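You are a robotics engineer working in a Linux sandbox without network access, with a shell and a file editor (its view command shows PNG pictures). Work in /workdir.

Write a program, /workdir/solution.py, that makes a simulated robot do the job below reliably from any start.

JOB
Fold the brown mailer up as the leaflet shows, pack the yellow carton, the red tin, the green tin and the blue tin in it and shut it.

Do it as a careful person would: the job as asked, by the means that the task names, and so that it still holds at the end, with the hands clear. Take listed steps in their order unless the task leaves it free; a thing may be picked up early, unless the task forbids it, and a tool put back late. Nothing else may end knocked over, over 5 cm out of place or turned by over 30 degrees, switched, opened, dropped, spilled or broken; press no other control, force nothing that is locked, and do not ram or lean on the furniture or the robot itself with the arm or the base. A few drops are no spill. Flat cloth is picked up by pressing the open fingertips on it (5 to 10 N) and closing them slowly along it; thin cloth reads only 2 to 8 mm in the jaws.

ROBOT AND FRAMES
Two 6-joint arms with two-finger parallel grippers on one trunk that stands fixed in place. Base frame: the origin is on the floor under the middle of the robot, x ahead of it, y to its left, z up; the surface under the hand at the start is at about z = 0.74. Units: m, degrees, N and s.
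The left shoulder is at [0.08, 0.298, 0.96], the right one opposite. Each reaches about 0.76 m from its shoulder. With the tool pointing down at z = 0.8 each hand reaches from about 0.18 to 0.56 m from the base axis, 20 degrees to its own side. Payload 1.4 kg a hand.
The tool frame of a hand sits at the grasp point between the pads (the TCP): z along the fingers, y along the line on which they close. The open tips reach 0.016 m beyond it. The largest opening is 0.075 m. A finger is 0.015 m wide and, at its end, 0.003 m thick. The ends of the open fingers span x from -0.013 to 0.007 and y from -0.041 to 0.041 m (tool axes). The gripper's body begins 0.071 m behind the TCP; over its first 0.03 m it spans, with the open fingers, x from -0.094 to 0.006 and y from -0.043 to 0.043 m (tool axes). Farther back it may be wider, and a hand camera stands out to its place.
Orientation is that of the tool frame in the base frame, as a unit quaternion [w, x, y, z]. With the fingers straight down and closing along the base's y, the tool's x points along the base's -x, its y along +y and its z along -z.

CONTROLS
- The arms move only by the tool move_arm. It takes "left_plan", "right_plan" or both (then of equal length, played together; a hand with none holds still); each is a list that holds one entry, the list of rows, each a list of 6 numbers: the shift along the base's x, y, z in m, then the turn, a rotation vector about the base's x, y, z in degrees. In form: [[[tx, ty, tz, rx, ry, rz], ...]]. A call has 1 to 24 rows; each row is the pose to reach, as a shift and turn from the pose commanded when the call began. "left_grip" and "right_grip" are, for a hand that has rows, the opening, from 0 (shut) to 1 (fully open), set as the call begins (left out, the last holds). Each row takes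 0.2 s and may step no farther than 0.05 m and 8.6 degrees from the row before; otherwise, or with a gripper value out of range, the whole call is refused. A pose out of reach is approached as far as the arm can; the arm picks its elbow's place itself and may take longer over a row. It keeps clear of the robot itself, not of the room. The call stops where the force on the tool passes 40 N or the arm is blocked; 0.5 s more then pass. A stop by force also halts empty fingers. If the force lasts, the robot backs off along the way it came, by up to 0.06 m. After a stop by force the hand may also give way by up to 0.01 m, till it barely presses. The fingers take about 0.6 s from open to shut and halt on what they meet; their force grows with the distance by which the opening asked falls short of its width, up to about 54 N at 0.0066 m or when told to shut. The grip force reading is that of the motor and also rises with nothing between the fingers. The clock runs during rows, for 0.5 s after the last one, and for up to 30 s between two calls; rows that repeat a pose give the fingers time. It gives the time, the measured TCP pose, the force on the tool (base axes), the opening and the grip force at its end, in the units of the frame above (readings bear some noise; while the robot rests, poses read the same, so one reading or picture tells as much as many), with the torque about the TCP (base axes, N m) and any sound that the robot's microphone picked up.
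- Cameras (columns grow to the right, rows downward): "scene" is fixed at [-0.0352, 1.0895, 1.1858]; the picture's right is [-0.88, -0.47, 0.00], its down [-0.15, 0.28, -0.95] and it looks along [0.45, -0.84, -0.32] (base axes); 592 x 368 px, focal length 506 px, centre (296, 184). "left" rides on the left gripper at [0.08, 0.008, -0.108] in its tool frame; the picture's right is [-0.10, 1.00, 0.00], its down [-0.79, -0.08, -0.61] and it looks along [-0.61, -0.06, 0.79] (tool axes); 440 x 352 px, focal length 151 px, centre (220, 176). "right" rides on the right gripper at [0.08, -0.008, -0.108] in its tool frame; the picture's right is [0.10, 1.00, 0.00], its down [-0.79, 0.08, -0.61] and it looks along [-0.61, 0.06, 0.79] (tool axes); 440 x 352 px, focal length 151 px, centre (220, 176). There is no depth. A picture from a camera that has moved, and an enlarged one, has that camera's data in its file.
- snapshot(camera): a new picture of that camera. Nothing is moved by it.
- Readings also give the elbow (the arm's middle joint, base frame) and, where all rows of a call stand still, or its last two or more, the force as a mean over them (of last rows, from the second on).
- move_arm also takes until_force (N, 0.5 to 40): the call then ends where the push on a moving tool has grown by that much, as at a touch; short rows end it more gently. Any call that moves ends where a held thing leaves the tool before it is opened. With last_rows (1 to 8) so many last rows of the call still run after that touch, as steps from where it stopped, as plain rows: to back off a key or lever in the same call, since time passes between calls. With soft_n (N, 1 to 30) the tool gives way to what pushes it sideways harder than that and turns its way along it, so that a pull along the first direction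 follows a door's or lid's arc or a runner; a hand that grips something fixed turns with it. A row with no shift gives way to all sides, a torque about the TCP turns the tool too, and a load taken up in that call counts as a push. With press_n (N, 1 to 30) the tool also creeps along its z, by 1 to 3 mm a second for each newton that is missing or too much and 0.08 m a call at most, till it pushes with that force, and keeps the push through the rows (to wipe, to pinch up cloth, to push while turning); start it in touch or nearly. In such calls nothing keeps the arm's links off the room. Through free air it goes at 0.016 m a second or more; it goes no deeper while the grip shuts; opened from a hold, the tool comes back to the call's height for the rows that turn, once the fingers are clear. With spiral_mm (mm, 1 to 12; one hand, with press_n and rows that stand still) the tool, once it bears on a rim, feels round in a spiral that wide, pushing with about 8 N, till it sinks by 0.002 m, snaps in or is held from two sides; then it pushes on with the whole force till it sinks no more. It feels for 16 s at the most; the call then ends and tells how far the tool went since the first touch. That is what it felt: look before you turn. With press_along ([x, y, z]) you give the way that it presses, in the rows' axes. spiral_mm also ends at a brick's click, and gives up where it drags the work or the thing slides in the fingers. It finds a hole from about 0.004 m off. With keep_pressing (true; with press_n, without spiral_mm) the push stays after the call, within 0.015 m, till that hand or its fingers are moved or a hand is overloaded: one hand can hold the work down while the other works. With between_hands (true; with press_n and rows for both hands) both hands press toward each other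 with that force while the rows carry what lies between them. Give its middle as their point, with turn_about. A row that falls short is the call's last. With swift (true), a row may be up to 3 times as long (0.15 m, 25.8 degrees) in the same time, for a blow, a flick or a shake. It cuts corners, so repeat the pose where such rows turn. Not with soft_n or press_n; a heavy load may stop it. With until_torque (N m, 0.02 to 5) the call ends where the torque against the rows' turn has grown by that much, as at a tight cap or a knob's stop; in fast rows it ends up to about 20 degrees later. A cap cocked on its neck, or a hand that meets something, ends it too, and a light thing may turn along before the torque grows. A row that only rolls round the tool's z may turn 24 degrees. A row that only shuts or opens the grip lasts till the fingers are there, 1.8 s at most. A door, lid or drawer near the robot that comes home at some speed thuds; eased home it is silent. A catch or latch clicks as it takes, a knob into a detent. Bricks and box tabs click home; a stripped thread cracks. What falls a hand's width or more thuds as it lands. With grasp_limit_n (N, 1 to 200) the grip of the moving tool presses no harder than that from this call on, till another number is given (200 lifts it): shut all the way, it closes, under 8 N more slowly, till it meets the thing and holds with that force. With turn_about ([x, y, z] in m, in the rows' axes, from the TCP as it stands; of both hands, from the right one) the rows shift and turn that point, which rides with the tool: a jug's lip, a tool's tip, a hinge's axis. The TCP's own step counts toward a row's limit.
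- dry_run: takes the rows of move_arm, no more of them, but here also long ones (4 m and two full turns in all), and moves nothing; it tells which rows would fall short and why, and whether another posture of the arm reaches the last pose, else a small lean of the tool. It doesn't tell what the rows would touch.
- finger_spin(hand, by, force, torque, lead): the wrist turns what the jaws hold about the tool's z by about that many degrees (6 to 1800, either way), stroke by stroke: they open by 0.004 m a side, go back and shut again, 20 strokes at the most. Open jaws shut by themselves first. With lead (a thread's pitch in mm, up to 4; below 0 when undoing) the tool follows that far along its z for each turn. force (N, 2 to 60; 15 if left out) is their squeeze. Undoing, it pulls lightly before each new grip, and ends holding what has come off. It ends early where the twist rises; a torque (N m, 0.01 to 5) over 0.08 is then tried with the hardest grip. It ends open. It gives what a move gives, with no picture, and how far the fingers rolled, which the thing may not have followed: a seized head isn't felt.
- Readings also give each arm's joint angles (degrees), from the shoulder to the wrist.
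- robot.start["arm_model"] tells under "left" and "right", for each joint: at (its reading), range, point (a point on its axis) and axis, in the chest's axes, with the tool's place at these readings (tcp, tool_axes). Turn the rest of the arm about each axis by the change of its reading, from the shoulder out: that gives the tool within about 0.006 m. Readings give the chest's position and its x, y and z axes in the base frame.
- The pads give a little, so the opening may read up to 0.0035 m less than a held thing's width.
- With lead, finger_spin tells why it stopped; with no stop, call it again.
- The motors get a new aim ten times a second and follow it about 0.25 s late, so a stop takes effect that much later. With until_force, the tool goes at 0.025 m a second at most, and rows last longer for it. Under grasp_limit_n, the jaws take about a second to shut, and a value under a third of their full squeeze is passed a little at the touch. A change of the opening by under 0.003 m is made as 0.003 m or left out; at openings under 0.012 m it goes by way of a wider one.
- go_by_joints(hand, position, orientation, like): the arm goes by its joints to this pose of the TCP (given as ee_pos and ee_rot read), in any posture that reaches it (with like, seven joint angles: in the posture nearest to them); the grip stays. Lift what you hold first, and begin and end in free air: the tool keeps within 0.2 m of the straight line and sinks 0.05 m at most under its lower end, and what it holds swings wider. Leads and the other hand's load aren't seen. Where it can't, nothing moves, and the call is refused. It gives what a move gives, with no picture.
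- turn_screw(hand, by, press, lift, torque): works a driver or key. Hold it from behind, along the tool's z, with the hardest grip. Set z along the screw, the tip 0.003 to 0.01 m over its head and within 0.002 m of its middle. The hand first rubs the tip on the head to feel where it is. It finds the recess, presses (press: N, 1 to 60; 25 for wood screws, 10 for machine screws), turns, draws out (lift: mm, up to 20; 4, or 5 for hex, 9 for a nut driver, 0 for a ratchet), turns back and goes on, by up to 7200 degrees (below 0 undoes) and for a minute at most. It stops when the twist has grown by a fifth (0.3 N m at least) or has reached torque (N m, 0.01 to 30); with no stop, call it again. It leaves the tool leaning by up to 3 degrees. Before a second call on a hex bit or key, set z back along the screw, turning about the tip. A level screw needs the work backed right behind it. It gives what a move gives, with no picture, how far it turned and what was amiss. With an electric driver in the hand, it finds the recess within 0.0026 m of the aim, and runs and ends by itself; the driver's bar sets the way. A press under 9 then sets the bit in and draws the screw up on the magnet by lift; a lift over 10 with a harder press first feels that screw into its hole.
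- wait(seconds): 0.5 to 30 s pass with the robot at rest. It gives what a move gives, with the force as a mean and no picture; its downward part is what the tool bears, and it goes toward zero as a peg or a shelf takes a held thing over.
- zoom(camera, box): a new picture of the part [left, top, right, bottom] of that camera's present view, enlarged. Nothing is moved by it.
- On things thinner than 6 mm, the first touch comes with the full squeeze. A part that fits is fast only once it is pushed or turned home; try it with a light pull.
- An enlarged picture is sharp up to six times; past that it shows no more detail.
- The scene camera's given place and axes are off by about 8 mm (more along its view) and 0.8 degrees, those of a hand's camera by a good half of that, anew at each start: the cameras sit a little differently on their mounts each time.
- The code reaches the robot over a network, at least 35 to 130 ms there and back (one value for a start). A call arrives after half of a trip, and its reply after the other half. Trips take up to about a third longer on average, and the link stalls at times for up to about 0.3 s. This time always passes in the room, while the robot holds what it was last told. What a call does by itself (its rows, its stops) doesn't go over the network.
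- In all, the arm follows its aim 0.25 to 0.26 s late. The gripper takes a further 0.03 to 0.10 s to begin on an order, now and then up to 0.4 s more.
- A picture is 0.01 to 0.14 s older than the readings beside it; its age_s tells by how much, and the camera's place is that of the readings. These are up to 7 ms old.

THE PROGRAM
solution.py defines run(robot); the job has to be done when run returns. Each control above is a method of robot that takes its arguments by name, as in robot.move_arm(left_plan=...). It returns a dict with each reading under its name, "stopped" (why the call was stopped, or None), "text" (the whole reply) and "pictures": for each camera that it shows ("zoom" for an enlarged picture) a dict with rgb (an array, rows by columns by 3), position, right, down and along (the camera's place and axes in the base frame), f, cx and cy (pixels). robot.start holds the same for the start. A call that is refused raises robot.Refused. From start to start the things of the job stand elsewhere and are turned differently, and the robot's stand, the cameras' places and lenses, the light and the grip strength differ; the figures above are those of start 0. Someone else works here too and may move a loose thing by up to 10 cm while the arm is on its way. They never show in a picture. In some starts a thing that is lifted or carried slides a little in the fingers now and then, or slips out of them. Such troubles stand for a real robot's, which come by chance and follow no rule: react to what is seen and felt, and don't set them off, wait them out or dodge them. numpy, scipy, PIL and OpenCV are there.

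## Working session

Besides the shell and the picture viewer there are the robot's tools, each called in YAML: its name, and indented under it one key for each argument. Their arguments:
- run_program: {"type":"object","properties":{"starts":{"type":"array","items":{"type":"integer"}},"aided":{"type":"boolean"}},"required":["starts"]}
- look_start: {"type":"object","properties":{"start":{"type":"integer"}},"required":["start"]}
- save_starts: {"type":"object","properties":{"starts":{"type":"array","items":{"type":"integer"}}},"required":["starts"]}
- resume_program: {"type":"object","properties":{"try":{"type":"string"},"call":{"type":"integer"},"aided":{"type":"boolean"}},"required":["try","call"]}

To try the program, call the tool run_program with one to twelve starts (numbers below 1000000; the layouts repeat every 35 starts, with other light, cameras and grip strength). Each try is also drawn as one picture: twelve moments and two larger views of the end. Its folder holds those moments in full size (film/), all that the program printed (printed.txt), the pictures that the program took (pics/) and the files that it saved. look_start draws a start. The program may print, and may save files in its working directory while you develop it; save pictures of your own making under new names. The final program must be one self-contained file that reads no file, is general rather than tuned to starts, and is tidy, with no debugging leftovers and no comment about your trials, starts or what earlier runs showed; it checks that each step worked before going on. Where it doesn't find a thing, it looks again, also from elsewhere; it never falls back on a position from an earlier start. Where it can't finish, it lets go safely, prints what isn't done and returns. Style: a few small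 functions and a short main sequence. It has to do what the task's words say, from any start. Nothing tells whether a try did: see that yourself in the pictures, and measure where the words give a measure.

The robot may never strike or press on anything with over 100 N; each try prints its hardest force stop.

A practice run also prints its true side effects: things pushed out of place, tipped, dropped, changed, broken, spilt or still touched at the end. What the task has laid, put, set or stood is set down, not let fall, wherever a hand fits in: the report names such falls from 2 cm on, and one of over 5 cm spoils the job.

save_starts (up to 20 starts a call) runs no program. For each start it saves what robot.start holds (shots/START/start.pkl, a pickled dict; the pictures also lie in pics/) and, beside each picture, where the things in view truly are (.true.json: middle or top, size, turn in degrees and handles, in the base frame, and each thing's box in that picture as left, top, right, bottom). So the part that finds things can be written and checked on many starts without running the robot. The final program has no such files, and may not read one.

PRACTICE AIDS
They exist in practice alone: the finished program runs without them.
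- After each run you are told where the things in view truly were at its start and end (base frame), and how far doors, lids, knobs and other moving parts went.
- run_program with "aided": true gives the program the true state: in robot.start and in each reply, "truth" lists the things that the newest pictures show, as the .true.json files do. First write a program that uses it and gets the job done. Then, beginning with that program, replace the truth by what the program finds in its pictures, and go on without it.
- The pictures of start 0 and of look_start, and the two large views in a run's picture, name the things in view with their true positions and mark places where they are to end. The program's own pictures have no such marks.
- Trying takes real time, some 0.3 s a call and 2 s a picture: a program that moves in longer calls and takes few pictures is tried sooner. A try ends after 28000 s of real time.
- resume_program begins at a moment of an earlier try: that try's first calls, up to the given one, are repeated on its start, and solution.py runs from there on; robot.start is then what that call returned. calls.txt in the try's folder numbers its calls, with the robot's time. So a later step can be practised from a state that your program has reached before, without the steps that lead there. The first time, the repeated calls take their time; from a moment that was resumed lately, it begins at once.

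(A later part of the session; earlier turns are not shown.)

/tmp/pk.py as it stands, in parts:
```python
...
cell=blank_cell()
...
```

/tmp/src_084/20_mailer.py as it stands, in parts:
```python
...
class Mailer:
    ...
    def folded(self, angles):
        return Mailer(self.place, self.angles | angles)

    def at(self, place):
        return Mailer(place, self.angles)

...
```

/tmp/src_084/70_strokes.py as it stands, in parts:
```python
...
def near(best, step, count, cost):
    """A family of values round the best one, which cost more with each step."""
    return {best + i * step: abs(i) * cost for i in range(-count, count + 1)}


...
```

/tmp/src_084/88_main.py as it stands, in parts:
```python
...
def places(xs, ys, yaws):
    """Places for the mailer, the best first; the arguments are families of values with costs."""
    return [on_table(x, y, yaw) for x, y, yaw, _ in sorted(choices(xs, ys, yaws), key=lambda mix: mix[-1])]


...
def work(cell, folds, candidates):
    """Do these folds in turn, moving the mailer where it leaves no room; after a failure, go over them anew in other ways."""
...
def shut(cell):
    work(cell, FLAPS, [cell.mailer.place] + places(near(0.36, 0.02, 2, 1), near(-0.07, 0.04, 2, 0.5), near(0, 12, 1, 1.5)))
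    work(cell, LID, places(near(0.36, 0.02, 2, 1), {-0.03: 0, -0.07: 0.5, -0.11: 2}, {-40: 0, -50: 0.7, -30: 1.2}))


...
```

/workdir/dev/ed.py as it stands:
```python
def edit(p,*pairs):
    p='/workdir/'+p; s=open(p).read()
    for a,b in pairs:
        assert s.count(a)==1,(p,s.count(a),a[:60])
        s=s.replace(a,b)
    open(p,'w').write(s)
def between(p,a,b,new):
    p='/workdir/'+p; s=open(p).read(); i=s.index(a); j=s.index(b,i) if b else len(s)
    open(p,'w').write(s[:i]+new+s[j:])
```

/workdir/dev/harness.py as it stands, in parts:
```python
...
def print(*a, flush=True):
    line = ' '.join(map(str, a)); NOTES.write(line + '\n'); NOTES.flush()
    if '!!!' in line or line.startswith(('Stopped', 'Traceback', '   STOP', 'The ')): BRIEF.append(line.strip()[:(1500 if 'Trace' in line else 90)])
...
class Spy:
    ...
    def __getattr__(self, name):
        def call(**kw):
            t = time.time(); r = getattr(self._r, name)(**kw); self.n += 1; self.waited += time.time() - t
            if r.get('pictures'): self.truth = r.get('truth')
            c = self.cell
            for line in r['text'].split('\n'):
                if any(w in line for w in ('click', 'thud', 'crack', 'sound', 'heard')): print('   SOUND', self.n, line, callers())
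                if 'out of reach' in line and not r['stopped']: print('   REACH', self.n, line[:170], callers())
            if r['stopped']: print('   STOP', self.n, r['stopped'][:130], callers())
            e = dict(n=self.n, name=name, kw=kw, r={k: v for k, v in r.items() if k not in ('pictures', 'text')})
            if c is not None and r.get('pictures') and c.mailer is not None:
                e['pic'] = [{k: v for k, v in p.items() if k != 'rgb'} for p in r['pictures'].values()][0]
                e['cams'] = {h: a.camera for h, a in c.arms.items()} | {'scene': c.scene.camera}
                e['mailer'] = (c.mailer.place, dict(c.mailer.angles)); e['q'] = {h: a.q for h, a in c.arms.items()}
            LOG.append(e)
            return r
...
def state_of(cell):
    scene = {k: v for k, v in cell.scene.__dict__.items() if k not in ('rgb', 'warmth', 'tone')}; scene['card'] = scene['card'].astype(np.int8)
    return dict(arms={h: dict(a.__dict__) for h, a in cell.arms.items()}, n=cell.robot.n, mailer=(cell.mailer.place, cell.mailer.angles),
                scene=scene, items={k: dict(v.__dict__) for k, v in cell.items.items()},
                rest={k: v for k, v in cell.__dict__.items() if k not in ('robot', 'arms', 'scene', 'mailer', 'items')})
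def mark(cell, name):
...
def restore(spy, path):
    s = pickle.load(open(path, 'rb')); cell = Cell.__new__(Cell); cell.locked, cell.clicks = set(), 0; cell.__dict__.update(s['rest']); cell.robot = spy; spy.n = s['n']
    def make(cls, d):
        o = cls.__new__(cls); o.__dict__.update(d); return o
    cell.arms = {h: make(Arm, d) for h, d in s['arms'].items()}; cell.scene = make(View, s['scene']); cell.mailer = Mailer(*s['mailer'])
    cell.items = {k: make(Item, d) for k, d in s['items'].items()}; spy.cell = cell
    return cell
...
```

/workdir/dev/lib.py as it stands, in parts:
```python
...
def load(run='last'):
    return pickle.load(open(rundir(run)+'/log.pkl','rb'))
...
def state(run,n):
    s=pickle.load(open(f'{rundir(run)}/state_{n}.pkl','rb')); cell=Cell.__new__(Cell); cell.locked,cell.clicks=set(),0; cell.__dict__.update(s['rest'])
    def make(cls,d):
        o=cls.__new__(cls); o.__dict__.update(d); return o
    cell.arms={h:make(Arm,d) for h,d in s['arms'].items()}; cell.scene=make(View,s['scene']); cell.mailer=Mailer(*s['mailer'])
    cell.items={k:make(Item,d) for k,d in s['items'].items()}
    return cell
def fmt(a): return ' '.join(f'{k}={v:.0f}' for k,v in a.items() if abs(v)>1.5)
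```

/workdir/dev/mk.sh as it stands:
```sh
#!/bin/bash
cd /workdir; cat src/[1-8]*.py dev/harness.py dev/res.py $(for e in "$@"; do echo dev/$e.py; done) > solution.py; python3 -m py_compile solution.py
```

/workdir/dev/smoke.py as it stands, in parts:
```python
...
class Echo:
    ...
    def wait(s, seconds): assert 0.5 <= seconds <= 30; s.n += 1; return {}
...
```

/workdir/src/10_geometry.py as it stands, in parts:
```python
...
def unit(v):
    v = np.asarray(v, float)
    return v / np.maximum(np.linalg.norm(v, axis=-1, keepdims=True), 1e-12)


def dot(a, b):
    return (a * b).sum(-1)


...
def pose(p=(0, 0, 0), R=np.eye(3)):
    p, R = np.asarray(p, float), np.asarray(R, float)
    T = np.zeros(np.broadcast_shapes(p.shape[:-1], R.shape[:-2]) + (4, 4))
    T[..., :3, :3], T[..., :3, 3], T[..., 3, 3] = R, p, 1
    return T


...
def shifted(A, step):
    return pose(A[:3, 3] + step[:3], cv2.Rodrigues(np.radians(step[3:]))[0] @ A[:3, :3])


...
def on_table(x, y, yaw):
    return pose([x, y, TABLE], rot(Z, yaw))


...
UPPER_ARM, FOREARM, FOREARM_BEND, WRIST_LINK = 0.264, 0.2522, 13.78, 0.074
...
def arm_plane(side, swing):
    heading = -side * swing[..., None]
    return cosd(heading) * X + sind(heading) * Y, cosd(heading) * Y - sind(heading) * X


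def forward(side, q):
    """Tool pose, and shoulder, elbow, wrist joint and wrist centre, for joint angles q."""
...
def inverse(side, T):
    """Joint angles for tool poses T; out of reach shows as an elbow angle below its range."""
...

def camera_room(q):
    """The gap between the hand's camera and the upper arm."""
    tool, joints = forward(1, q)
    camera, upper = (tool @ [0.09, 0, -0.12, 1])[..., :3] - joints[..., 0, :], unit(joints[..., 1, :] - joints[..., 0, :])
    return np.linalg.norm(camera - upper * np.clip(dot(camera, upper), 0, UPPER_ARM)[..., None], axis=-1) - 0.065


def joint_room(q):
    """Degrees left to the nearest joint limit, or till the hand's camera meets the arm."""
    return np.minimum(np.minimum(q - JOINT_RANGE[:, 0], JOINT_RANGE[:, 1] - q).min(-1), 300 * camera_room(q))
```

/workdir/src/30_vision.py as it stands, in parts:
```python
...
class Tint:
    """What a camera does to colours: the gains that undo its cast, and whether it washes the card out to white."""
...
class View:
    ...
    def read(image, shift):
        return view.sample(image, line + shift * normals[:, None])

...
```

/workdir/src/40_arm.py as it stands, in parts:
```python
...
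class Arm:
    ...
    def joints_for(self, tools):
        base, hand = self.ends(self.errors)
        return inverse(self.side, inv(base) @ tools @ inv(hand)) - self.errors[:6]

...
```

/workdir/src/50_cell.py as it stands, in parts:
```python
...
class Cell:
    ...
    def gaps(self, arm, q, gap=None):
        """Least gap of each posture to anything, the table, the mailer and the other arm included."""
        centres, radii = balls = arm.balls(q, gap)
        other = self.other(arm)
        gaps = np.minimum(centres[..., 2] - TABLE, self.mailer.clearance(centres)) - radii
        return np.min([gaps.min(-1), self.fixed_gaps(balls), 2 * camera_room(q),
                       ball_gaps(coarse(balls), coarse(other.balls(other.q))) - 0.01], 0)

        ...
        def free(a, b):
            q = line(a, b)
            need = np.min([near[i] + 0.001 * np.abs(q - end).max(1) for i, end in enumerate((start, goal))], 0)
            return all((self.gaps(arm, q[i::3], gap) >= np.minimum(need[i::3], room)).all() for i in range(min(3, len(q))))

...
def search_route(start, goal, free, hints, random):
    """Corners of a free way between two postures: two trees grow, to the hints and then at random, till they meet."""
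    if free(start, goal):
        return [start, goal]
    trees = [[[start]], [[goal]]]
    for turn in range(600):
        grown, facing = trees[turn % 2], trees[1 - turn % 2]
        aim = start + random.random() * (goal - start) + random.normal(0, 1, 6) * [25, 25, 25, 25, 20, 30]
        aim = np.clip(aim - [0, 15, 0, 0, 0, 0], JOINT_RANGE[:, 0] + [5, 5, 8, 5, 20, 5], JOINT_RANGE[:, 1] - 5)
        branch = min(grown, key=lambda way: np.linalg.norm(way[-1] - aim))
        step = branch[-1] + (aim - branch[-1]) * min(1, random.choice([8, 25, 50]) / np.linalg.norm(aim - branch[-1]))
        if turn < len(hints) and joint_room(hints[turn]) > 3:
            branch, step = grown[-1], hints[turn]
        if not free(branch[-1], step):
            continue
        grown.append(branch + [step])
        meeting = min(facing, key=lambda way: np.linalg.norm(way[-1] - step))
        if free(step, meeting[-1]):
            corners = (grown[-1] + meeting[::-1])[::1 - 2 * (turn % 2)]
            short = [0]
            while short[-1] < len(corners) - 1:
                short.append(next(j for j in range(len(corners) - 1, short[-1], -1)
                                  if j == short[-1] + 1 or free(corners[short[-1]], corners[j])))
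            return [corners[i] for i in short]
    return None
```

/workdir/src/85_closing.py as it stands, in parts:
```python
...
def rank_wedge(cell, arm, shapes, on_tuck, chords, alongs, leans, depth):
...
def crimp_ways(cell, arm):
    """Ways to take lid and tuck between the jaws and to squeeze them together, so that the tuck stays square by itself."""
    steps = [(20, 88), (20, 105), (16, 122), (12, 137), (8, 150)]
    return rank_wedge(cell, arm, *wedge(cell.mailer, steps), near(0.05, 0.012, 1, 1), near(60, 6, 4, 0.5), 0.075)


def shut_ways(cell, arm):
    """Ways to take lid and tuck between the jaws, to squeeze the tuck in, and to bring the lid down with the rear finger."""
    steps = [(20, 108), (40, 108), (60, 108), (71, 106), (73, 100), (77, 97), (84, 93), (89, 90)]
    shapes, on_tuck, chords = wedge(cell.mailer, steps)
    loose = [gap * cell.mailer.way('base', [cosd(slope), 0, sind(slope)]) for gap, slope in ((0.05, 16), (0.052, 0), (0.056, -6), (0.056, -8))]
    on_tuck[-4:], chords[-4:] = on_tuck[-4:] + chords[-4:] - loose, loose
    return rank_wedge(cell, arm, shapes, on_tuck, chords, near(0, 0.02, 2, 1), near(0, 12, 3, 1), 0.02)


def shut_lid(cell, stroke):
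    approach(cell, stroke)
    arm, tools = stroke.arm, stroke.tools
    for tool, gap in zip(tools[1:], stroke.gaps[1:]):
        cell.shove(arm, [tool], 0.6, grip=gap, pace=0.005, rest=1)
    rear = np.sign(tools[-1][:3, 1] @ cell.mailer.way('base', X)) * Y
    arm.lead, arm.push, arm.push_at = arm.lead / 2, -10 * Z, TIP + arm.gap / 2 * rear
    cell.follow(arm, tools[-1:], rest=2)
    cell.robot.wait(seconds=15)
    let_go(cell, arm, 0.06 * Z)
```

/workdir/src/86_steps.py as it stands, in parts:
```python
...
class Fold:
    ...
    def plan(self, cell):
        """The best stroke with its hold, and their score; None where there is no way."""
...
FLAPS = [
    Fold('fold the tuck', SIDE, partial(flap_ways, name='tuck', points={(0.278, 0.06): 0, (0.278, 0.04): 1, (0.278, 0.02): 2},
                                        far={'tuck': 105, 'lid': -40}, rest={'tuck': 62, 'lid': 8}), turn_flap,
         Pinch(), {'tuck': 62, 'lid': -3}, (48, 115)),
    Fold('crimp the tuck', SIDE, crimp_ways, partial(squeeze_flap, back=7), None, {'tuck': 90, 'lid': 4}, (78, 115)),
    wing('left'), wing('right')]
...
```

```bash
cd /workdir && exec 2>&1; python3 - <<'E'
exec(open('dev/ed.py').read())
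edit('src/85_closing.py',
 ("steps = [(20, 88), (20, 105), (16, 122), (12, 137), (8, 150)]","steps = [(20, 88), (20, 105), (16, 122), (12, 138)]"),
 ("    return rank_wedge(cell, arm, shapes, on_tuck, chords, near(0, 0.02, 2, 1), near(0, 12, 3, 1), 0.02)",
  "    first = -3 if cell.mailer.angles['lid'] > 70 else 0\n    return rank_wedge(cell, arm, shapes[first:], on_tuck[first:], chords[first:], near(0, 0.02, 2, 1), near(0, 12, 3, 1), 0.02)"),
 ("cell.robot.wait(seconds=15)","cell.robot.wait(seconds=30)"))
edit('src/86_steps.py',("partial(squeeze_flap, back=7), None, {'tuck': 90, 'lid': 4}, (78, 115))","partial(squeeze_flap, back=6), None, {'tuck': 82, 'lid': 4}, (72, 115))"))
E
grep -n 'REACH\|!!!\|STOP\|^== ' runs/091_start39/notes.txt | tail -32 | cut -c1-260; grep -c REACH runs/091_*/notes.txt runs/085_*/notes.txt
```

```text
63:== 484 pry up the left inner left 6  (real 666, waited 449)
66:== 512 pry up the right inner right 6  (real 697, waited 477)
69:== 537 turn in the left back ear left 4/7  (real 730, waited 502)
72:== 571 turn in the left front ear left 9/5  (real 785, waited 542)
75:== 606 turn in the right back ear right 3/8  (real 832, waited 582)
78:== 639 turn in the right front ear right 9/4  (real 879, waited 619)
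81:== 671 draw the end walls upright right 12  (real 913, waited 651)
84:== 692 raise the left side left 4/3  (real 948, waited 674)
87:== 729 roll over the left side left -1/2  (real 995, waited 713)
91:== 783 turn in the right back ear right 7/5  (real 1047, waited 762)
94:== 814 turn in the right front ear right 9/6  (real 1081, waited 791)
97:== 846 raise the right side right 6/2  (real 1121, waited 822)
100:== 886 roll over the right side right -1/4  (real 1167, waited 865)
105:== 944 move yellow carton [ 378.6 -519.7   -0.5] -> [ 379.7 -123.4   -2.6]  (real 1238, waited 931)
109:== 967 move red tin [527.8 415.1   6.3] -> [411.4 -41.8  -2.6]  (real 1261, waited 952)
113:== 991 move green tin [529.9 293.4  -1.3] -> [365.8  -9.7  -2.6]  (real 1289, waited 978)
117:== 1016 move blue tin [ 379.9 -640.2   -3.1] -> [363.2 -68.6  -2.6]  (real 1313, waited 999)
120:   REACH 1030 right hand out of reach, approached as far as the arm can: row 16 (row 16: the arm can't take that pose from this posture; short by 0.031 m and 4.0 degrees) travel<move_item<pack
121:   REACH 1031 right hand out of reach, approached as far as the arm can: row 15 (row 15: joint 4 at its end (1 is at the shoulder); short by 0.012 m and 5.0 degrees) travel<move_item<pack
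122:   REACH 1032 right hand out of reach, approached as far as the arm can: row 1 (row 1: joint 4 at its end (1 is at the shoulder); short by 0.01 m and 6.0 degrees) travel<move_item<pack
123:   !!! back_off 1032 Failed('the right hand finds no free way')
124:   REACH 1033 right hand out of reach, approached as far as the arm can: row 21 (row 21: joint 2 at its end (1 is at the shoulder); short by 0.013 m and 0.0 degrees) lower<back_off<move_item
125:   REACH 1034 right hand out of reach, approached as far as the arm can: row 1 (row 1: joint 2 at its end (1 is at the shoulder); short by 0.005 m and 0.0 degrees) lower<back_off<move_item
126:   !!! lower failed 1034 [  -0.5   -1.  -295.2]
127:   REACH 1037 right hand out of reach, approached as far as the arm can: row 5 (row 5: the arm would meet the robot's body; short by 0.008 m and 5.0 degrees) travel<park<locate
128:   REACH 1038 right hand out of reach, approached as far as the arm can: row 1 (row 1: the arm would meet the robot's body; short by 0.008 m and 6.0 degrees) travel<park<locate
129:   REACH 1039 right hand out of reach, approached as far as the arm can: row 1 (row 1: the arm would meet the robot's body; short by 0.007 m and 6.0 degrees) travel<park<locate
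131:   !!! back_off 1039 Failed('the right hand finds no free way')
132:   REACH 1040 right hand out of reach, approached as far as the arm can: row 1 (row 1: the arm would meet the robot's body; short by 0.007 m and 6.0 degrees) travel<park<let_be
133:   REACH 1041 right hand out of reach, approached as far as the arm can: row 1 (row 1: the arm would meet the robot's body; short by 0.008 m and 6.0 degrees) travel<park<let_be
134:   REACH 1042 right hand out of reach, approached as far as the arm can: row 1 (row 1: the arm would meet the robot's body; short by 0.008 m and 6.0 degrees) travel<park<let_be
136:== end 1042 real 1341 waited 1022 cpu 149
runs/091_start13/notes.txt:0
runs/091_start14/notes.txt:0
runs/091_start16/notes.txt:0
runs/091_start18/notes.txt:0
runs/091_start19/notes.txt:0
runs/091_start35/notes.txt:0
runs/091_start36/notes.txt:0
runs/091_start37/notes.txt:0
runs/091_start38/notes.txt:1
runs/091_start39/notes.txt:11
runs/091_start40/notes.txt:1
runs/091_start41/notes.txt:0
runs/085_start0/notes.txt:1
runs/085_start1/notes.txt:0
runs/085_start10/notes.txt:0
runs/085_start11/notes.txt:0
runs/085_start13/notes.txt:0
runs/085_start14/notes.txt:0
runs/085_start15/notes.txt:0
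runs/085_start16/notes.txt:0
runs/085_start17/notes.txt:0
runs/085_start4/notes.txt:0
runs/085_start6/notes.txt:0
runs/085_start9/notes.txt:2
```

```bash
cd /workdir && grep -h REACH runs/09*/notes.txt runs/08[45]*/notes.txt | cut -c1-250 | head -40; grep -n -B8 -A12 'no free way' runs/091_start40/notes.txt | cut -c1-200
```

```text
   REACH 1104 left hand out of reach, approached as far as the arm can: row 4 (row 4: joint 4 at its end (1 is at the shoulder); short by 0.008 m and 0.0 degrees) let_go<squeeze_flap<do
   REACH 1030 right hand out of reach, approached as far as the arm can: row 16 (row 16: the arm can't take that pose from this posture; short by 0.031 m and 4.0 degrees) travel<move_item<pack
   REACH 1031 right hand out of reach, approached as far as the arm can: row 15 (row 15: joint 4 at its end (1 is at the shoulder); short by 0.012 m and 5.0 degrees) travel<move_item<pack
   REACH 1032 right hand out of reach, approached as far as the arm can: row 1 (row 1: joint 4 at its end (1 is at the shoulder); short by 0.01 m and 6.0 degrees) travel<move_item<pack
   REACH 1033 right hand out of reach, approached as far as the arm can: row 21 (row 21: joint 2 at its end (1 is at the shoulder); short by 0.013 m and 0.0 degrees) lower<back_off<move_item
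   REACH 1034 right hand out of reach, approached as far as the arm can: row 1 (row 1: joint 2 at its end (1 is at the shoulder); short by 0.005 m and 0.0 degrees) lower<back_off<move_item
   REACH 1037 right hand out of reach, approached as far as the arm can: row 5 (row 5: the arm would meet the robot's body; short by 0.008 m and 5.0 degrees) travel<park<locate
   REACH 1038 right hand out of reach, approached as far as the arm can: row 1 (row 1: the arm would meet the robot's body; short by 0.008 m and 6.0 degrees) travel<park<locate
   REACH 1039 right hand out of reach, approached as far as the arm can: row 1 (row 1: the arm would meet the robot's body; short by 0.007 m and 6.0 degrees) travel<park<locate
   REACH 1040 right hand out of reach, approached as far as the arm can: row 1 (row 1: the arm would meet the robot's body; short by 0.007 m and 6.0 degrees) travel<park<let_be
   REACH 1041 right hand out of reach, approached as far as the arm can: row 1 (row 1: the arm would meet the robot's body; short by 0.008 m and 6.0 degrees) travel<park<let_be
   REACH 1042 right hand out of reach, approached as far as the arm can: row 1 (row 1: the arm would meet the robot's body; short by 0.008 m and 6.0 degrees) travel<park<let_be
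   REACH 1137 left hand out of reach, approached as far as the arm can: row 4 (row 4: joint 4 at its end (1 is at the shoulder); short by 0.008 m and 1.0 degrees) let_go<withdraw<do
   REACH 1061 right hand out of reach, approached as far as the arm can: row 24 (row 24: the arm would meet the other arm; short by 0.014 m and 4.0 degrees) travel<take_item<move_item
   REACH 1062 right hand out of reach, approached as far as the arm can: row 1 (row 1: the arm would meet the other arm; short by 0.03 m and 5.0 degrees) travel<take_item<move_item
   REACH 1063 right hand out of reach, approached as far as the arm can: row 1 (row 1: the arm would meet the other arm; short by 0.024 m and 7.0 degrees) travel<take_item<move_item
   REACH 110 right hand out of reach, approached as far as the arm can: row 1 (row 1: the arm can't take that pose from this posture; short by 0.0 m and 3.0 degrees) release<move_item<clear_away
   REACH 507 left hand out of reach, approached as far as the arm can: row 5 (row 5: joint 4 at its end (1 is at the shoulder); short by 0.008 m and 0.0 degrees) let_go<withdraw<do
   REACH 525 left hand out of reach, approached as far as the arm can: row 5 (row 5: joint 4 at its end (1 is at the shoulder); short by 0.011 m and 0.0 degrees) let_go<withdraw<do
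131-   all packed []
132-   [1092] inspect<pack [393.8 -65.1  -5.5] err [4.8 6.9 1.5] n834 s0.003 
133-== 1092 bring [393.8 -65.1  -5.5]  (real 1423, waited 1076)
134-== 1092 fold the tuck left 12/3  (real 1424, waited 1076)
135-   [1097] approach<take [393.8 -62.9  -5.4] err [4.8 9.1 1.6] n543 s0.002 RI=90(86)
136-   [1107] take<do [393.8 -63.2  -5.8] err [4.8 8.8 1.2] n472 s0.002 RI=90(86)
137-   [1131] inspect<do [395.2 -64.7  -5.8] err [5.2 7.3 2.2] n985 s0.004 lid=-3 tuck=65(60) LW=-1(0) RW=-1(-2) RI=90(86)
138-== 1131 crimp the tuck left -3  (real 1489, waited 1139)
139:   !!! withdraw left Failed('the left hand finds no free way')
140-   REACH 1137 left hand out of reach, approached as far as the arm can: row 4 (row 4: joint 4 at its end (1 is at the shoulder); short by 0.008 m and 1.0 degrees) let_go<withdraw<do
141-   [1143] inspect<do [395.1 -64.8  -5.9] err [5.1 7.2 2.1] n1067 s0.005 lid=-3(-3) tuck=65(60) LW=0(0) RW=-2(-2)
142-   !!! NOT DONE crimp the tuck 1143
143-== 1143 crimp the tuck left -7  (real 1502, waited 1150)
144-   [1148] approach<squeeze_flap [395.5 -64.5  -6. ] err [5.5 7.5 2. ] n521 s0.016 tuck=65(60)
145-   [1174] inspect<do [388.6 -65.5  -5.2] err [4.6 6.5 1.8] n1035 s0.004 lid=7 tuck=87(87) LW=-0(1) RW=-3(-2) RI=90(86)
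146-== 1174 fold the left wing left 7/3  (real 1538, waited 1184)
147-   [1179] approach<take [388.2 -63.9  -5.2] err [4.2 8.1 1.8] n573 s0.003 RI=90(86)
148-   [1188] take<do [388.7 -65.4  -5.7] err [4.7 7.6 1.3] n515 s0.002 RI=90(86)
149-   [1216] inspect<do [389.3 -66.9  -5.7] err [5.3 6.1 2.3] n1150 s0.004 LW=93(94) RW=-2(-2)
150-== 1216 fold the right wing right 12/5  (real 1602, waited 1245)
151-   [1221] approach<take [388.9 -65.9  -5.6] err [4.9 7.1 2.4] n738 s0.003 
```

```bash
cd /workdir && cat > /tmp/t39.py <<'E'
exec(open('/workdir/dev/lib.py').read())
L=load('091_start39'); 
def rd(r,h):
    w,x,y,z=r[h+'_ee_rot']; return pose(r[h+'_ee_pos'],Rotation.from_quat([x,y,z,w]).as_matrix())
prev=None
for e in L:
    if 1026<=e['n']<=1033 and e['name']=='move_arm':
        r=e['r']; T=rd(r,'right')
        print(e['n'], np.array(r['right_joint angles']), inverse(-1,T), T[:3,3], list(e['kw'].keys()))
        if prev is not None and 'right_plan' in e['kw'] and e['n'] in (1029,1030,1031):
            for row in e['kw']['right_plan'][0]:
                P=shifted(prev,np.array(row)); q=inverse(-1,P); print('      ',q, P[:3,3], round(float(joint_room(q)),1))
        prev=T
E
python3 /tmp/t39.py; grep -n '^113[2-7] ' runs/091_start40/trace.txt | cut -c1-200
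```

```text
1026 [-45.2  54.1   0.   75.4  43.4  83.2 -38. ] [-45.14  54.21  75.31  43.49  83.18 -38.05] [ 0.38 -0.63  0.76] ['right_plan']
1027 [-45.1  54.2   0.   75.6  43.1  83.1 -38. ] [-45.12  54.09  75.66  43.09  83.02 -38.13] [ 0.38 -0.63  0.76] ['right_plan', 'grasp_limit_n', 'right_grip']
1028 [-45.   49.4   0.   70.9  52.6  83.1 -37.9] [-45.04  49.38  70.96  52.57  83.11 -37.94] [ 0.38 -0.63  0.81] ['right_plan']
1029 [-10.3  -6.1   0.   57.7  40.6  90.3   3.5] [-10.25  -6.13  57.84  40.49  90.24   3.55] [ 0.44 -0.37  1.37] ['right_plan']
       [-42.13  45.26  69.98  51.18  84.01 -34.43] [ 0.41 -0.62  0.85] 33.0
       [-40.74  42.85  69.74  50.59  84.23 -32.76] [ 0.42 -0.62  0.87] 32.7
       [-39.33  40.78  69.03  50.12  84.62 -31.12] [ 0.44 -0.62  0.89] 32.0
       [-37.95  38.36  68.79  49.53  84.84 -29.45] [ 0.45 -0.61  0.91] 31.8
       [-36.54  36.28  68.09  49.06  85.24 -27.81] [ 0.46 -0.6   0.94] 31.1
       [-35.16  33.86  67.85  48.47  85.45 -26.14] [ 0.47 -0.6   0.96] 30.9
       [-33.75  31.79  67.15  48.    85.85 -24.5 ] [ 0.48 -0.59  0.98] 30.1
       [-32.38  29.36  66.91  47.42  86.06 -22.83] [ 0.49 -0.58  1.  ] 29.9
       [-30.95  27.29  66.2   46.95  86.46 -21.19] [ 0.5  -0.57  1.03] 29.2
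       [-29.59  24.86  65.97  46.37  86.66 -19.52] [ 0.5  -0.56  1.05] 29.0
       [-28.16  22.79  65.26  45.89  87.06 -17.88] [ 0.51 -0.54  1.07] 28.3
       [-26.8   20.36  65.03  45.31  87.26 -16.21] [ 0.51 -0.53  1.1 ] 28.0
       [-25.36  18.29  64.32  44.84  87.67 -14.57] [ 0.51 -0.52  1.12] 27.3
       [-24.02  15.86  64.09  44.27  87.86 -12.9 ] [ 0.51 -0.51  1.14] 27.1
       [-22.57  13.79  63.38  43.79  88.28 -11.26] [ 0.51 -0.49  1.17] 26.4
       [-21.24  11.35  63.15  43.22  88.45  -9.59] [ 0.51 -0.48  1.19] 26.1
       [-19.77   9.28  62.44  42.74  88.88  -7.95] [ 0.51 -0.46  1.22] 25.4
       [-18.46   6.84  62.2   42.17  89.04  -6.28] [ 0.5  -0.45  1.24] 25.2
       [-16.98   4.77  61.49  41.69  89.48  -4.64] [ 0.5  -0.44  1.26] 24.5
       [-15.68   2.34  61.26  41.13  89.63  -2.96] [ 0.49 -0.42  1.28] 24.3
       [-14.18   0.27  60.54  40.65  90.08  -1.33] [ 0.48 -0.41  1.3 ] 23.5
       [-12.9   -2.17  60.31  40.09  90.21   0.36] [ 0.47 -0.39  1.33] 23.3
       [-11.39  -4.24  59.59  39.61  90.68   1.98] [ 0.46 -0.38  1.35] 22.6
       [-10.14  -6.68  59.35  39.05  90.78   3.68] [ 0.44 -0.37  1.37] 22.4
1030 [ -0.9 -29.7   0.   53.4  36.3  84.3  30.9] [ 177.32  -15.34   56.89  258.54   97.19 -148.16] [ 0.22 -0.26  1.52] ['right_plan']
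       [-8.71 -8.18 57.09 40.01 90.71  5.17] [ 0.42 -0.35  1.39] 20.1
       [ -7.53 -10.61  56.84  39.44  90.73   6.9 ] [ 0.41 -0.34  1.41] 19.8
       [ -5.96 -12.65  56.08  38.96  91.24   8.51] [ 0.39 -0.33  1.43] 19.1
       [ -4.86 -15.08  55.84  38.39  91.19  10.28] [ 0.37 -0.32  1.44] 18.8
       [ -3.22 -17.13  55.08  37.92  91.75  11.86] [ 0.35 -0.31  1.46] 18.1
       [ -2.3  -19.56  54.84  37.34  91.55  13.71] [ 0.33 -0.3   1.47] 17.8
       [ -0.57 -21.6   54.07  36.87  92.19  15.24] [ 0.3  -0.3   1.49] 17.1
       [ -0.18 -24.04  53.85  36.29  91.54  17.37] [ 0.28 -0.29  1.5 ] 16.8
       [  1.62 -26.07  53.06  35.83  92.24  18.87] [ 0.25 -0.29  1.52] 16.1
       [-13.   -28.72  53.38  34.27  78.73  28.82] [ 0.23 -0.28  1.53] 16.4
       [-173.18  -13.6    56.38  261.02   85.14 -159.05] [ 0.2  -0.28  1.54] -173.0
       [-171.54  -11.48   57.3   261.25   84.73 -157.57] [ 0.17 -0.28  1.55] -173.3
       [-171.41   -9.12   57.55  261.88   85.45 -155.21] [ 0.15 -0.28  1.55] -173.9
       [-170.83  -12.35   58.23  259.36   86.09 -155.08] [ 0.18 -0.27  1.54] -171.4
       [-165.71  -15.35   57.95  257.78   82.79 -157.26] [ 0.21 -0.27  1.52] -169.8
       [ 11.38 -28.78  56.16  37.48  93.52  24.56] [ 0.24 -0.26  1.5 ] 19.2
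       [ 11.86 -26.19  57.17  38.94  92.76  24.63] [ 0.27 -0.25  1.48] 20.2
       [ 13.56 -24.32  59.11  40.15  93.11  24.2 ] [ 0.3  -0.23  1.46] 22.1
       [ 14.4  -21.76  60.2   41.56  92.67  24.11] [ 0.32 -0.22  1.44] 23.2
       [ 15.76 -19.85  62.06  42.82  92.7   23.84] [ 0.34 -0.21  1.41] 25.1
       [ 16.71 -17.32  63.21  44.19  92.36  23.7 ] [ 0.36 -0.2   1.38] 26.2
       [ 17.95 -15.39  65.02  45.5   92.29  23.48] [ 0.37 -0.19  1.36] 28.0
       [ 18.96 -12.87  66.22  46.83  92.    23.32] [ 0.39 -0.17  1.33] 29.2
       [ 20.15 -10.92  67.97  48.17  91.89  23.12] [ 0.4  -0.16  1.3 ] 31.0
1031 [-31.5 -39.1   0.   65.4  87.8  87.1  71.7] [ 147.83  -17.97   69.17  194.62   93.45 -108.62] [ 0.19 -0.32  1.3 ] ['right_plan']
       [ 175.12  -15.48   57.65  254.08   97.02 -145.36] [ 0.22 -0.27  1.51] -166.1
       [ 172.92  -15.61   58.42  249.61   96.86 -142.57] [ 0.22 -0.27  1.49] -161.6
       [ 170.72  -15.75   59.18  245.15   96.69 -139.78] [ 0.23 -0.28  1.48] -157.2
       [ 168.53  -15.89   59.94  240.69   96.53 -136.99] [ 0.23 -0.28  1.46] -152.7
       [ 166.33  -16.03   60.71  236.23   96.36 -134.2 ] [ 0.23 -0.29  1.44] -148.2
       [ 164.13  -16.17   61.47  231.77   96.19 -131.41] [ 0.23 -0.29  1.43] -143.8
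       [ 161.93  -16.31   62.23  227.31   96.03 -128.62] [ 0.23 -0.3   1.41] -139.3
       [ 159.73  -16.45   63.    222.84   95.86 -125.83] [ 0.22 -0.3   1.4 ] -134.8
       [ 157.54  -16.59   63.76  218.38   95.69 -123.03] [ 0.22 -0.31  1.38] -130.4
       [ 155.34  -16.73   64.53  213.92   95.53 -120.24] [ 0.21 -0.31  1.37] -125.9
       [ 153.14  -16.87   65.29  209.46   95.36 -117.45] [ 0.21 -0.31  1.35] -121.5
       [ 150.94  -17.01   66.05  205.     95.2  -114.66] [ 0.2  -0.32  1.34] -117.0
       [ 148.75  -17.15   66.82  200.53   95.03 -111.87] [ 0.2  -0.32  1.32] -112.5
       [ 146.55  -17.29   67.58  196.07   94.86 -109.08] [ 0.19 -0.32  1.31] -108.1
       [ 144.35  -17.43   68.34  191.61   94.7  -106.29] [ 0.18 -0.32  1.29] -103.6
       [ 142.15  -17.57   69.11  187.15   94.53 -103.49] [ 0.17 -0.32  1.28] -99.1
       [ 139.95  -17.71   69.87  182.69   94.36 -100.7 ] [ 0.17 -0.32  1.27] -94.7
       [137.76 -17.85  70.63 178.22  94.2  -97.91] [ 0.16 -0.31  1.25] -90.2
       [135.56 -17.99  71.4  173.76  94.03 -95.12] [ 0.15 -0.31  1.24] -85.8
       [133.36 -18.13  72.16 169.3   93.87 -92.33] [ 0.14 -0.31  1.23] -81.3
       [131.16 -18.27  72.93 164.84  93.7  -89.54] [ 0.13 -0.3   1.22] -76.8
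       [128.97 -18.4   73.69 160.38  93.53 -86.75] [ 0.13 -0.29  1.21] -72.4
       [126.77 -18.54  74.45 155.91  93.37 -83.96] [ 0.12 -0.29  1.2 ] -67.9
       [124.57 -18.68  75.22 151.45  93.2  -81.16] [ 0.11 -0.28  1.19] -63.5
1032 [-32.7 -39.7   0.   66.8  87.9  86.9  72.8] [ 148.06  -18.67   70.48  193.22   92.5  -106.96] [ 0.19 -0.32  1.3 ] ['right_plan']
1033 [-33.7 -87.7   0.  137.6  65.8  86.2  72.7] [ 145.97  -41.83  141.64  144.61   94.02 -107.38] [ 0.18 -0.32  1.06] ['right_plan']
864:1132 r n9 tip[ -89.6 -335.5  224.1] miss[ 1.2 -0.2  0.1] F[-3.1  2.  -1.9] gap 29.6 lead[0. 0. 0. 0. 0. 0.] travel<park<do
865:1133 l n22 tip[ 84.   73.4 210.1] miss[ 6.7 -0.7  0.6] F[-11.5  -0.9  -1.1] gap 70.1 lead[0. 0. 0. 0. 0. 0.] travel<approach<squeeze_flap
866:1134 l n2 tip[ 69.   75.  206.7] miss[-7.8  2.4 -2.8] F[-4.7 -0.9 -1.4] gap 70.1 lead[0. 0. 0. 0. 0. 0.] travel<approach<squeeze_flap
867:1135 l n3 tip[ 90.5  70.9 203.6] miss[12.9 -3.8 -6. ] F[-1.1 -4.3 -4.6] gap 70.1 lead[0. 0. 0. 0. 0. 0.] travel<approach<squeeze_flap
868:1136 l n4 tip[ 75.9  73.3 208.3] miss[-14.    3.8   4.8] F[ 8.  -0.7  0.1] gap 75.0 lead[0. 0. 0. 0. 0. 0.] let_go<withdraw<do
869:1137 l n5 tip[ 79.  101.  206.1] miss[0. 0. 0.] F[ 5.4 -6.6 -3.9] gap 75.0 lead[0. 0. 0. 0. 0. 0.] let_go<withdraw<do
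```

```bash
cd /workdir && cat > /tmp/t40.py <<'E'
exec(open('/workdir/dev/lib.py').read())
import re
for run,h,ns in (('091_start40','left',range(1133,1138)),('091_start40','left',range(1144,1166)),('085_start9','left',range(503,508))):
  L=load(run); print(run)
  for e in L:
    if e['n'] in ns and e['name']=='move_arm':
        r=e['r']; print(e['n'], np.delete(np.array(r[h+'_joint angles']),2), r[h+'_wrist_force'], [k for k in e['kw']])
E
python3 /tmp/t40.py; grep -h 'crimp the tuck' runs/091*/notes.txt | grep '==' | cut -c1-50; grep -h -B3 'crimp the tuck' runs/091*/notes.txt | grep inspect | cut -c1-60
```

```text
091_start40
1133 [ 18.3  63.7  32.6  77.6  13.8 -54.8] [-11.5, -0.9, -1.1] ['left_plan', 'left_grip']
1134 [ 18.4  61.8  37.8  78.7  13.7 -54. ] [-4.7, -0.9, -1.4] ['left_plan', 'left_grip']
1135 [ 18.4  65.7  30.2  76.9  13.6 -55.8] [-1.1, -4.3, -4.6] ['left_plan', 'left_grip']
1136 [ 18.4  62.7  35.4  78.4  13.6 -55.5] [8.0, -0.7, 0.1] ['left_plan', 'grasp_limit_n', 'left_grip']
1137 [ 15.2  60.1  40.4  80.9  13.6 -67.1] [5.4, -6.6, -3.9] ['left_plan']
091_start40
1144 [ 7.8 37.6 72.6 65.1 53.7 15.4] [-5.2, 0.6, -0.1] ['right_plan']
1145 [ 19.3  60.1  40.5  69.7  13.9 -48. ] [2.8, 0.3, 1.7] ['left_plan', 'left_grip']
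1149 [ 19.7  59.6  42.3  67.2  13.9 -46.8] [11.4, 1.0, -0.8] ['left_plan']
1150 [ 19.8  59.5  42.5  66.6  13.9 -46.2] [5.5, -0.3, -1.9] ['left_plan']
1151 [ 19.9  59.3  42.6  66.4  13.9 -46.1] [9.4, 0.4, 0.2] ['left_plan']
1152 [ 19.8  59.2  42.8  66.5  13.9 -46.1] [8.8, -0.6, -0.2] ['left_plan']
1153 [ 21.2  53.2  58.   51.8  14.  -40.6] [9.7, -0.3, 0.5] ['left_plan', 'left_grip']
1154 [ 22.5  41.4  85.   32.6  13.7 -36.4] [6.4, 0.1, 0.7] ['left_plan', 'left_grip']
1155 [ 23.3  36.2  94.7  19.8  15.3 -36.3] [4.7, 1.0, 0.8] ['left_plan', 'left_grip']
1156 [ 23.7  33.2 100.9  10.2  17.4 -39. ] [1.8, 0.8, 3.7] ['left_plan', 'left_grip']
1157 [ 23.8  33.1 101.3   6.9  18.7 -40.7] [-5.2, 1.2, 2.5] ['left_plan', 'left_grip']
1158 [ 23.5  33.5 100.5   5.5  19.2 -42.9] [2.7, 1.4, 4.1] ['left_plan', 'left_grip']
1159 [ 23.2  34.1  99.7   4.3  19.8 -44.5] [-6.2, 2.0, 4.6] ['left_plan', 'left_grip']
1160 [ 23.4  34.1  99.8   3.8  19.9 -44.2] [2.1, 0.8, 6.0] ['left_plan', 'left_grip']
1162 [ 23.5  33.8 100.5   3.6  20.1 -43.7] [5.8, -1.4, 2.7] ['left_plan', 'left_grip']
1163 [ 23.6  33.4 101.3   4.9  20.1 -42.2] [-1.1, 0.2, 1.4] ['left_plan', 'left_grip']
1164 [ 23.7  33.2 101.2   7.7  19.6 -40.3] [-2.9, -0.2, 2.1] ['left_plan', 'left_grip']
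1165 [ 23.3  36.1  95.2  17.7  17.8 -37.3] [-7.1, -0.3, 1.3] ['left_plan', 'left_grip']
085_start9
503 [  5.   -6.6 111.   78.5  88.2 -50.9] [-0.5, -0.7, -0.3] ['right_plan']
504 [  5.   -6.6 111.   78.5  88.2 -50.9] [0.4, 0.4, 0.2] ['right_plan']
505 [  5.   -6.6 111.   78.5  88.2 -50.9] [0.6, 0.4, -0.4] ['right_plan']
506 [  5.   -6.6 111.   78.5  88.2 -50.9] [0.5, 0.5, 0.3] ['right_plan']
507 [  4.9  -6.  101.   87.7  88.2 -50.9] [-3.9, 0.6, -2.3] ['left_plan']
== 1122 crimp the tuck left 9  (real 1477, waited 
== 1146 crimp the tuck left 1  (real 1466, waited 
== 1140 crimp the tuck left 9  (real 1598, waited 
== 1017 crimp the tuck left 2  (real 1310, waited 
== 1033 crimp the tuck left 1  (real 1338, waited 
== 1035 crimp the tuck left -0  (real 1443, waited
== 1095 crimp the tuck left 10  (real 1405, waited
== 1077 crimp the tuck left 5  (real 1409, waited 
== 1131 crimp the tuck left -3  (real 1489, waited
== 1143 crimp the tuck left -7  (real 1502, waited
   [1122] inspect<do [390.6 -75.3  -1.1] err [-1.4 -0.3 -0.1
   [1146] inspect<do [385.2 -79.8  -3.9] err [-2.8 -2.8 -0.9
   [1140] inspect<do [387.1 -84.4  -0.5] err [ -7.9 -10.4  -
   [1017] inspect<do [395.7 -72.5  -2.6] err [-1.3  0.5  0.4
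   [1033] inspect<do [404.4 -74.1  -1.8] err [2.4 0.9 0.2] n
   [1035] inspect<do [398.6 -75.   -4.2] err [-0.4 -2.  -0.2
   [1095] inspect<do [402.3 -68.9   2.7] err [-0.7  6.1  1.7
   [1077] inspect<do [395.6 -76.4  -1.9] err [ 9.6 -4.4 -0.9
   [1131] inspect<do [395.2 -64.7  -5.8] err [5.2 7.3 2.2] n
   [1143] inspect<do [395.1 -64.8  -5.9] err [5.1 7.2 2.1] n
```

```bash
cd /workdir && python3 - <<'E'
exec(open('dev/ed.py').read())
edit('src/10_geometry.py',
('''def camera_room(q):
    """The gap between the hand's camera and the upper arm."""
    tool, joints = forward(1, q)
    camera, upper = (tool @ [0.09, 0, -0.12, 1])[..., :3] - joints[..., 0, :], unit(joints[..., 1, :] - joints[..., 0, :])
    return np.linalg.norm(camera - upper * np.clip(dot(camera, upper), 0, UPPER_ARM)[..., None], axis=-1) - 0.065
''','''def own_room(q):
    """The gap of the hand's camera to the upper arm, or of the wrist to the shoulder's axis, over which the arm would flip."""
    tool, joints = forward(1, q)
    camera, upper = (tool @ [0.09, 0, -0.12, 1])[..., :3] - joints[..., 0, :], unit(joints[..., 1, :] - joints[..., 0, :])
    beside = np.linalg.norm(camera - upper * np.clip(dot(camera, upper), 0, UPPER_ARM)[..., None], axis=-1)
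    return np.minimum(beside - 0.065, dot(joints[..., 3, :] - joints[..., 0, :], arm_plane(1, q[..., 0])[0]) - 0.03)
'''),
('''    """Degrees left to the nearest joint limit, or till the hand's camera meets the arm."""''','''    """Degrees left to the nearest joint limit, or till the arm is in its own way."""'''),
('300 * camera_room(q)','300 * own_room(q)'))
edit('src/50_cell.py',('2 * camera_room(q)','2 * own_room(q)'),
('''            corners = (grown[-1] + meeting[::-1])[::1 - 2 * (turn % 2)]
            short = [0]
            while short[-1] < len(corners) - 1:
                short.append(next(j for j in range(len(corners) - 1, short[-1], -1)
                                  if j == short[-1] + 1 or free(corners[short[-1]], corners[j])))
            return [corners[i] for i in short]
    return None
''','''            return shortened((grown[-1] + meeting[::-1])[::1 - 2 * (turn % 2)], free)
    return None


def shortened(corners, free):
    """The same way without needless corners, and with wide swings drawn in."""
    kept = [0]
    while kept[-1] < len(corners) - 1:
        kept.append(next(j for j in range(len(corners) - 1, kept[-1], -1) if j == kept[-1] + 1 or free(corners[kept[-1]], corners[j])))
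    corners = [corners[i] for i in kept]
    for i in list(range(1, len(corners) - 1)) * 4:
        way = unit(corners[i + 1] - corners[i - 1])
        swing = corners[i] - corners[i - 1] - way * np.clip(way @ (corners[i] - corners[i - 1]), 0, way @ (corners[i + 1] - corners[i - 1]))
        tight = corners[i] - 0.6 * swing
        if np.linalg.norm(swing) > 20 and free(corners[i - 1], tight) and free(tight, corners[i + 1]):
            drawn = corners[i] - 0.35 * swing
            if free(corners[i - 1], drawn) and free(drawn, corners[i + 1]):
                corners[i] = drawn
    return corners
'''))
edit('dev/lib.py',("    cell.items={k:make(Item,d) for k,d in s['items'].items()}\n","    cell.items={k:make(Item,d) for k,d in s['items'].items()}\n    cell.tints={k:make(Tint,d) for k,d in s['tints'].items()} if 'tints' in s else {k:Tint() for k in ('left','right','scene')}\n"))
edit('dev/harness.py',("scene=scene, items=","scene=scene, tints={k: dict(v.__dict__) for k, v in cell.tints.items()}, items="),
("('robot', 'arms', 'scene', 'mailer', 'items')","('robot', 'arms', 'scene', 'mailer', 'items', 'tints')"),
("    cell.items = {k: make(Item, d) for k, d in s['items'].items()}; spy.cell = cell","    cell.tints = {k: make(Tint, d) for k, d in s['tints'].items()} if 'tints' in s else {k: Tint() for k in ('left', 'right', 'scene')}\n    cell.items = {k: make(Item, d) for k, d in s['items'].items()}; spy.cell = cell"),
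("if c is not None and r.get('pictures') and c.mailer is not None:","if c is not None and r.get('pictures') and c.mailer is not None and c.scene is not None:"))
E
grep -n camera_room -r src dev/*.py; cat > /tmp/t2.py <<'E'
exec(open('/workdir/dev/lib.py').read())
import time
cell=state('091_start40',1092); cell.items={}
M=cell.mailer
for x,y,yaw in [(0.40,-0.07,0),(0.38,-0.07,0),(0.36,-0.07,0),(0.34,-0.07,0),(0.36,-0.03,0),(0.36,0.0,0),(0.36,-0.07,12),(0.36,-0.07,-12),(0.36,-0.03,-12),(0.34,-0.03,0)]:
    cell.mailer=M.at(on_table(x,y,yaw)); out=[]; t=time.time()
    for f in FLAPS:
        p=f.plan(cell)
        if p:
            q=p[1].arm.joints_for(p[1].tools)
            out.append(f'{f.what.split()[0]} {p[1].arm.name[0]} {p[1].score:.0f}'+(f'/{p[2].score:.0f}' if p[2] else '')+f' e{q[:,2].min():.0f} w{min(q[:,4].min(),180-q[:,4].max()):.0f}')
        else: out.append('NONE')
        cell.mailer=cell.mailer.folded(f.leaves)
    print(x,y,yaw,out,round(time.time()-t))
E
python3 /tmp/t2.py
```

```text
0.4 -0.07 0 ['fold l 12/3 e52 w47', 'crimp l 7 e45 w18', 'fold l 7/3 e73 w44', 'fold r 11/5 e66 w25'] 2
0.38 -0.07 0 ['fold l 12/3 e62 w47', 'crimp l 10 e59 w18', 'fold l 7/3 e83 w34', 'fold r 12/5 e75 w25'] 2
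0.36 -0.07 0 ['fold l 12/3 e70 w48', 'crimp l 12 e54 w23', 'fold l 8/3 e77 w44', 'fold r 12/5 e83 w25'] 2
0.34 -0.07 0 ['fold l 12/3 e77 w48', 'crimp l 12 e65 w23', 'fold l 8/3 e84 w34', 'fold r 12/5 e90 w25'] 2
0.36 -0.03 0 ['fold l 12/3 e73 w46', 'crimp l 10 e66 w18', 'fold l 10/3 e86 w24', 'fold r 11/5 e90 w25'] 3
0.36 0.0 0 ['fold r 11/3 e72 w46', 'crimp l 8 e63 w18', 'fold l 10/3 e82 w24', 'fold r 10/5 e78 w25'] 3
0.36 -0.07 12 ['fold l 12/3 e89 w53', 'crimp l 12 e88 w26', 'fold l 5/3 e134 w26', 'fold r 10/5 e73 w35'] 2
0.36 -0.07 -12 ['fold l 12/2 e60 w29', 'crimp r 8 e82 w19', 'fold l 10/3 e73 w44', 'fold r 10/5 e96 w25'] 2
0.36 -0.03 -12 ['fold r 10/3 e74 w57', 'crimp r 12 e80 w24', 'fold l 11/4 e73 w44', 'fold r 9/5 e90 w25'] 2
0.34 -0.03 0 ['fold l 11/3 e62 w61', 'crimp l 12 e65 w23', 'fold l 10/3 e94 w24', 'fold r 10/5 e82 w25'] 3
```

```bash
cd /workdir && python3 - <<'E'
exec(open('dev/ed.py').read())
edit('src/88_main.py',("work(cell, FLAPS, [cell.mailer.place] + places(near(0.36, 0.02, 2, 1), near(-0.07, 0.04, 2, 0.5), near(0, 12, 1, 1.5)))",
"work(cell, FLAPS, places(near(0.36, 0.02, 2, 1), near(-0.07, 0.04, 2, 0.5), near(0, 12, 1, 1.5)) + [cell.mailer.place])"))
E
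cat dev/pics.py; ls runs/091_start39/pics | sed -n 1,70p | tr '\n' ' '; grep ' eye ' runs/091_start39/notes.txt | head -20
```

```text
import sys,glob,os
from PIL import Image,ImageDraw
run,pat,cols,w=sys.argv[1],sys.argv[2],int(sys.argv[3]),int(sys.argv[4]); sl=eval('slice('+sys.argv[5]+')') if len(sys.argv)>5 else slice(None)
fs=sorted(glob.glob(f'/workdir/runs/{run}/pics/*{pat}.png'),key=lambda f:int(os.path.basename(f).split('_')[0]))[sl]
ims=[Image.open(f).convert('RGB') for f in fs]; ims=[i.resize((w,int(i.height*w/i.width))) for i in ims]; h=max(i.height for i in ims)
W=Image.new('RGB',(cols*w,h*(-(-len(ims)//cols))))
for k,(i,f) in enumerate(zip(ims,fs)):
    ImageDraw.Draw(i).text((3,3),os.path.basename(f),fill='yellow'); W.paste(i,(k%cols*w,k//cols*h))
W.save(os.environ.get('O','/tmp/a.png')); print(len(ims),W.size)
000_left.json 000_left.png 000_right.json 000_right.png 000_scene.json 000_scene.png 004_scene.json 004_scene.png 006_left.json 006_left.png 009_left.json 009_left.png 011_left.json 011_left.png 014_left.json 014_left.png 016_left.json 016_left.png 019_left.json 019_left.png 021_left.json 021_left.png 024_left.json 024_left.png 028_left.json 028_left.png 031_zoom.json 031_zoom.png 033_zoom.json 033_zoom.png 034_zoom.json 034_zoom.png 036_zoom.json 036_zoom.png 037_zoom.json 037_zoom.png 040_zoom.json 040_zoom.png 041_zoom.json 041_zoom.png 043_zoom.json 043_zoom.png 044_zoom.json 044_zoom.png 046_zoom.json 046_zoom.png 049_zoom.json 049_zoom.png 051_zoom.json 051_zoom.png 054_zoom.json 054_zoom.png 056_zoom.json 056_zoom.png 057_zoom.json 057_zoom.png 060_zoom.json 060_zoom.png 061_left.json 061_left.png 062_right.json 062_right.png 063_scene.json 063_scene.png 065_left.json 065_left.png 068_left.json 068_left.png 070_left.json 070_left.png    eye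 left 24 None
   eye left 27 None
   eye left 30 None
   eye left 33 None
   eye left 36 None
   eye left 38 None
   eye left 40 None
   eye left 42 None
   eye left 44 None
   eye left 47 [ 5.7 -0.2 -1.6]
   eye left 73 None
   eye left 76 [ 5.7 -0.2 -1.5]
   eye left 78 None
   eye left 81 [ 5.7 -0.2 -1.5]
   eye right 104 [0.6 2.2 5.3]
   eye right 107 [0.6 2.1 5.3]
```

```bash
cd /workdir && python3 dev/pics.py 091_start39 zoom 5 280 0,15
```

```text
15 (1400, 672)
```

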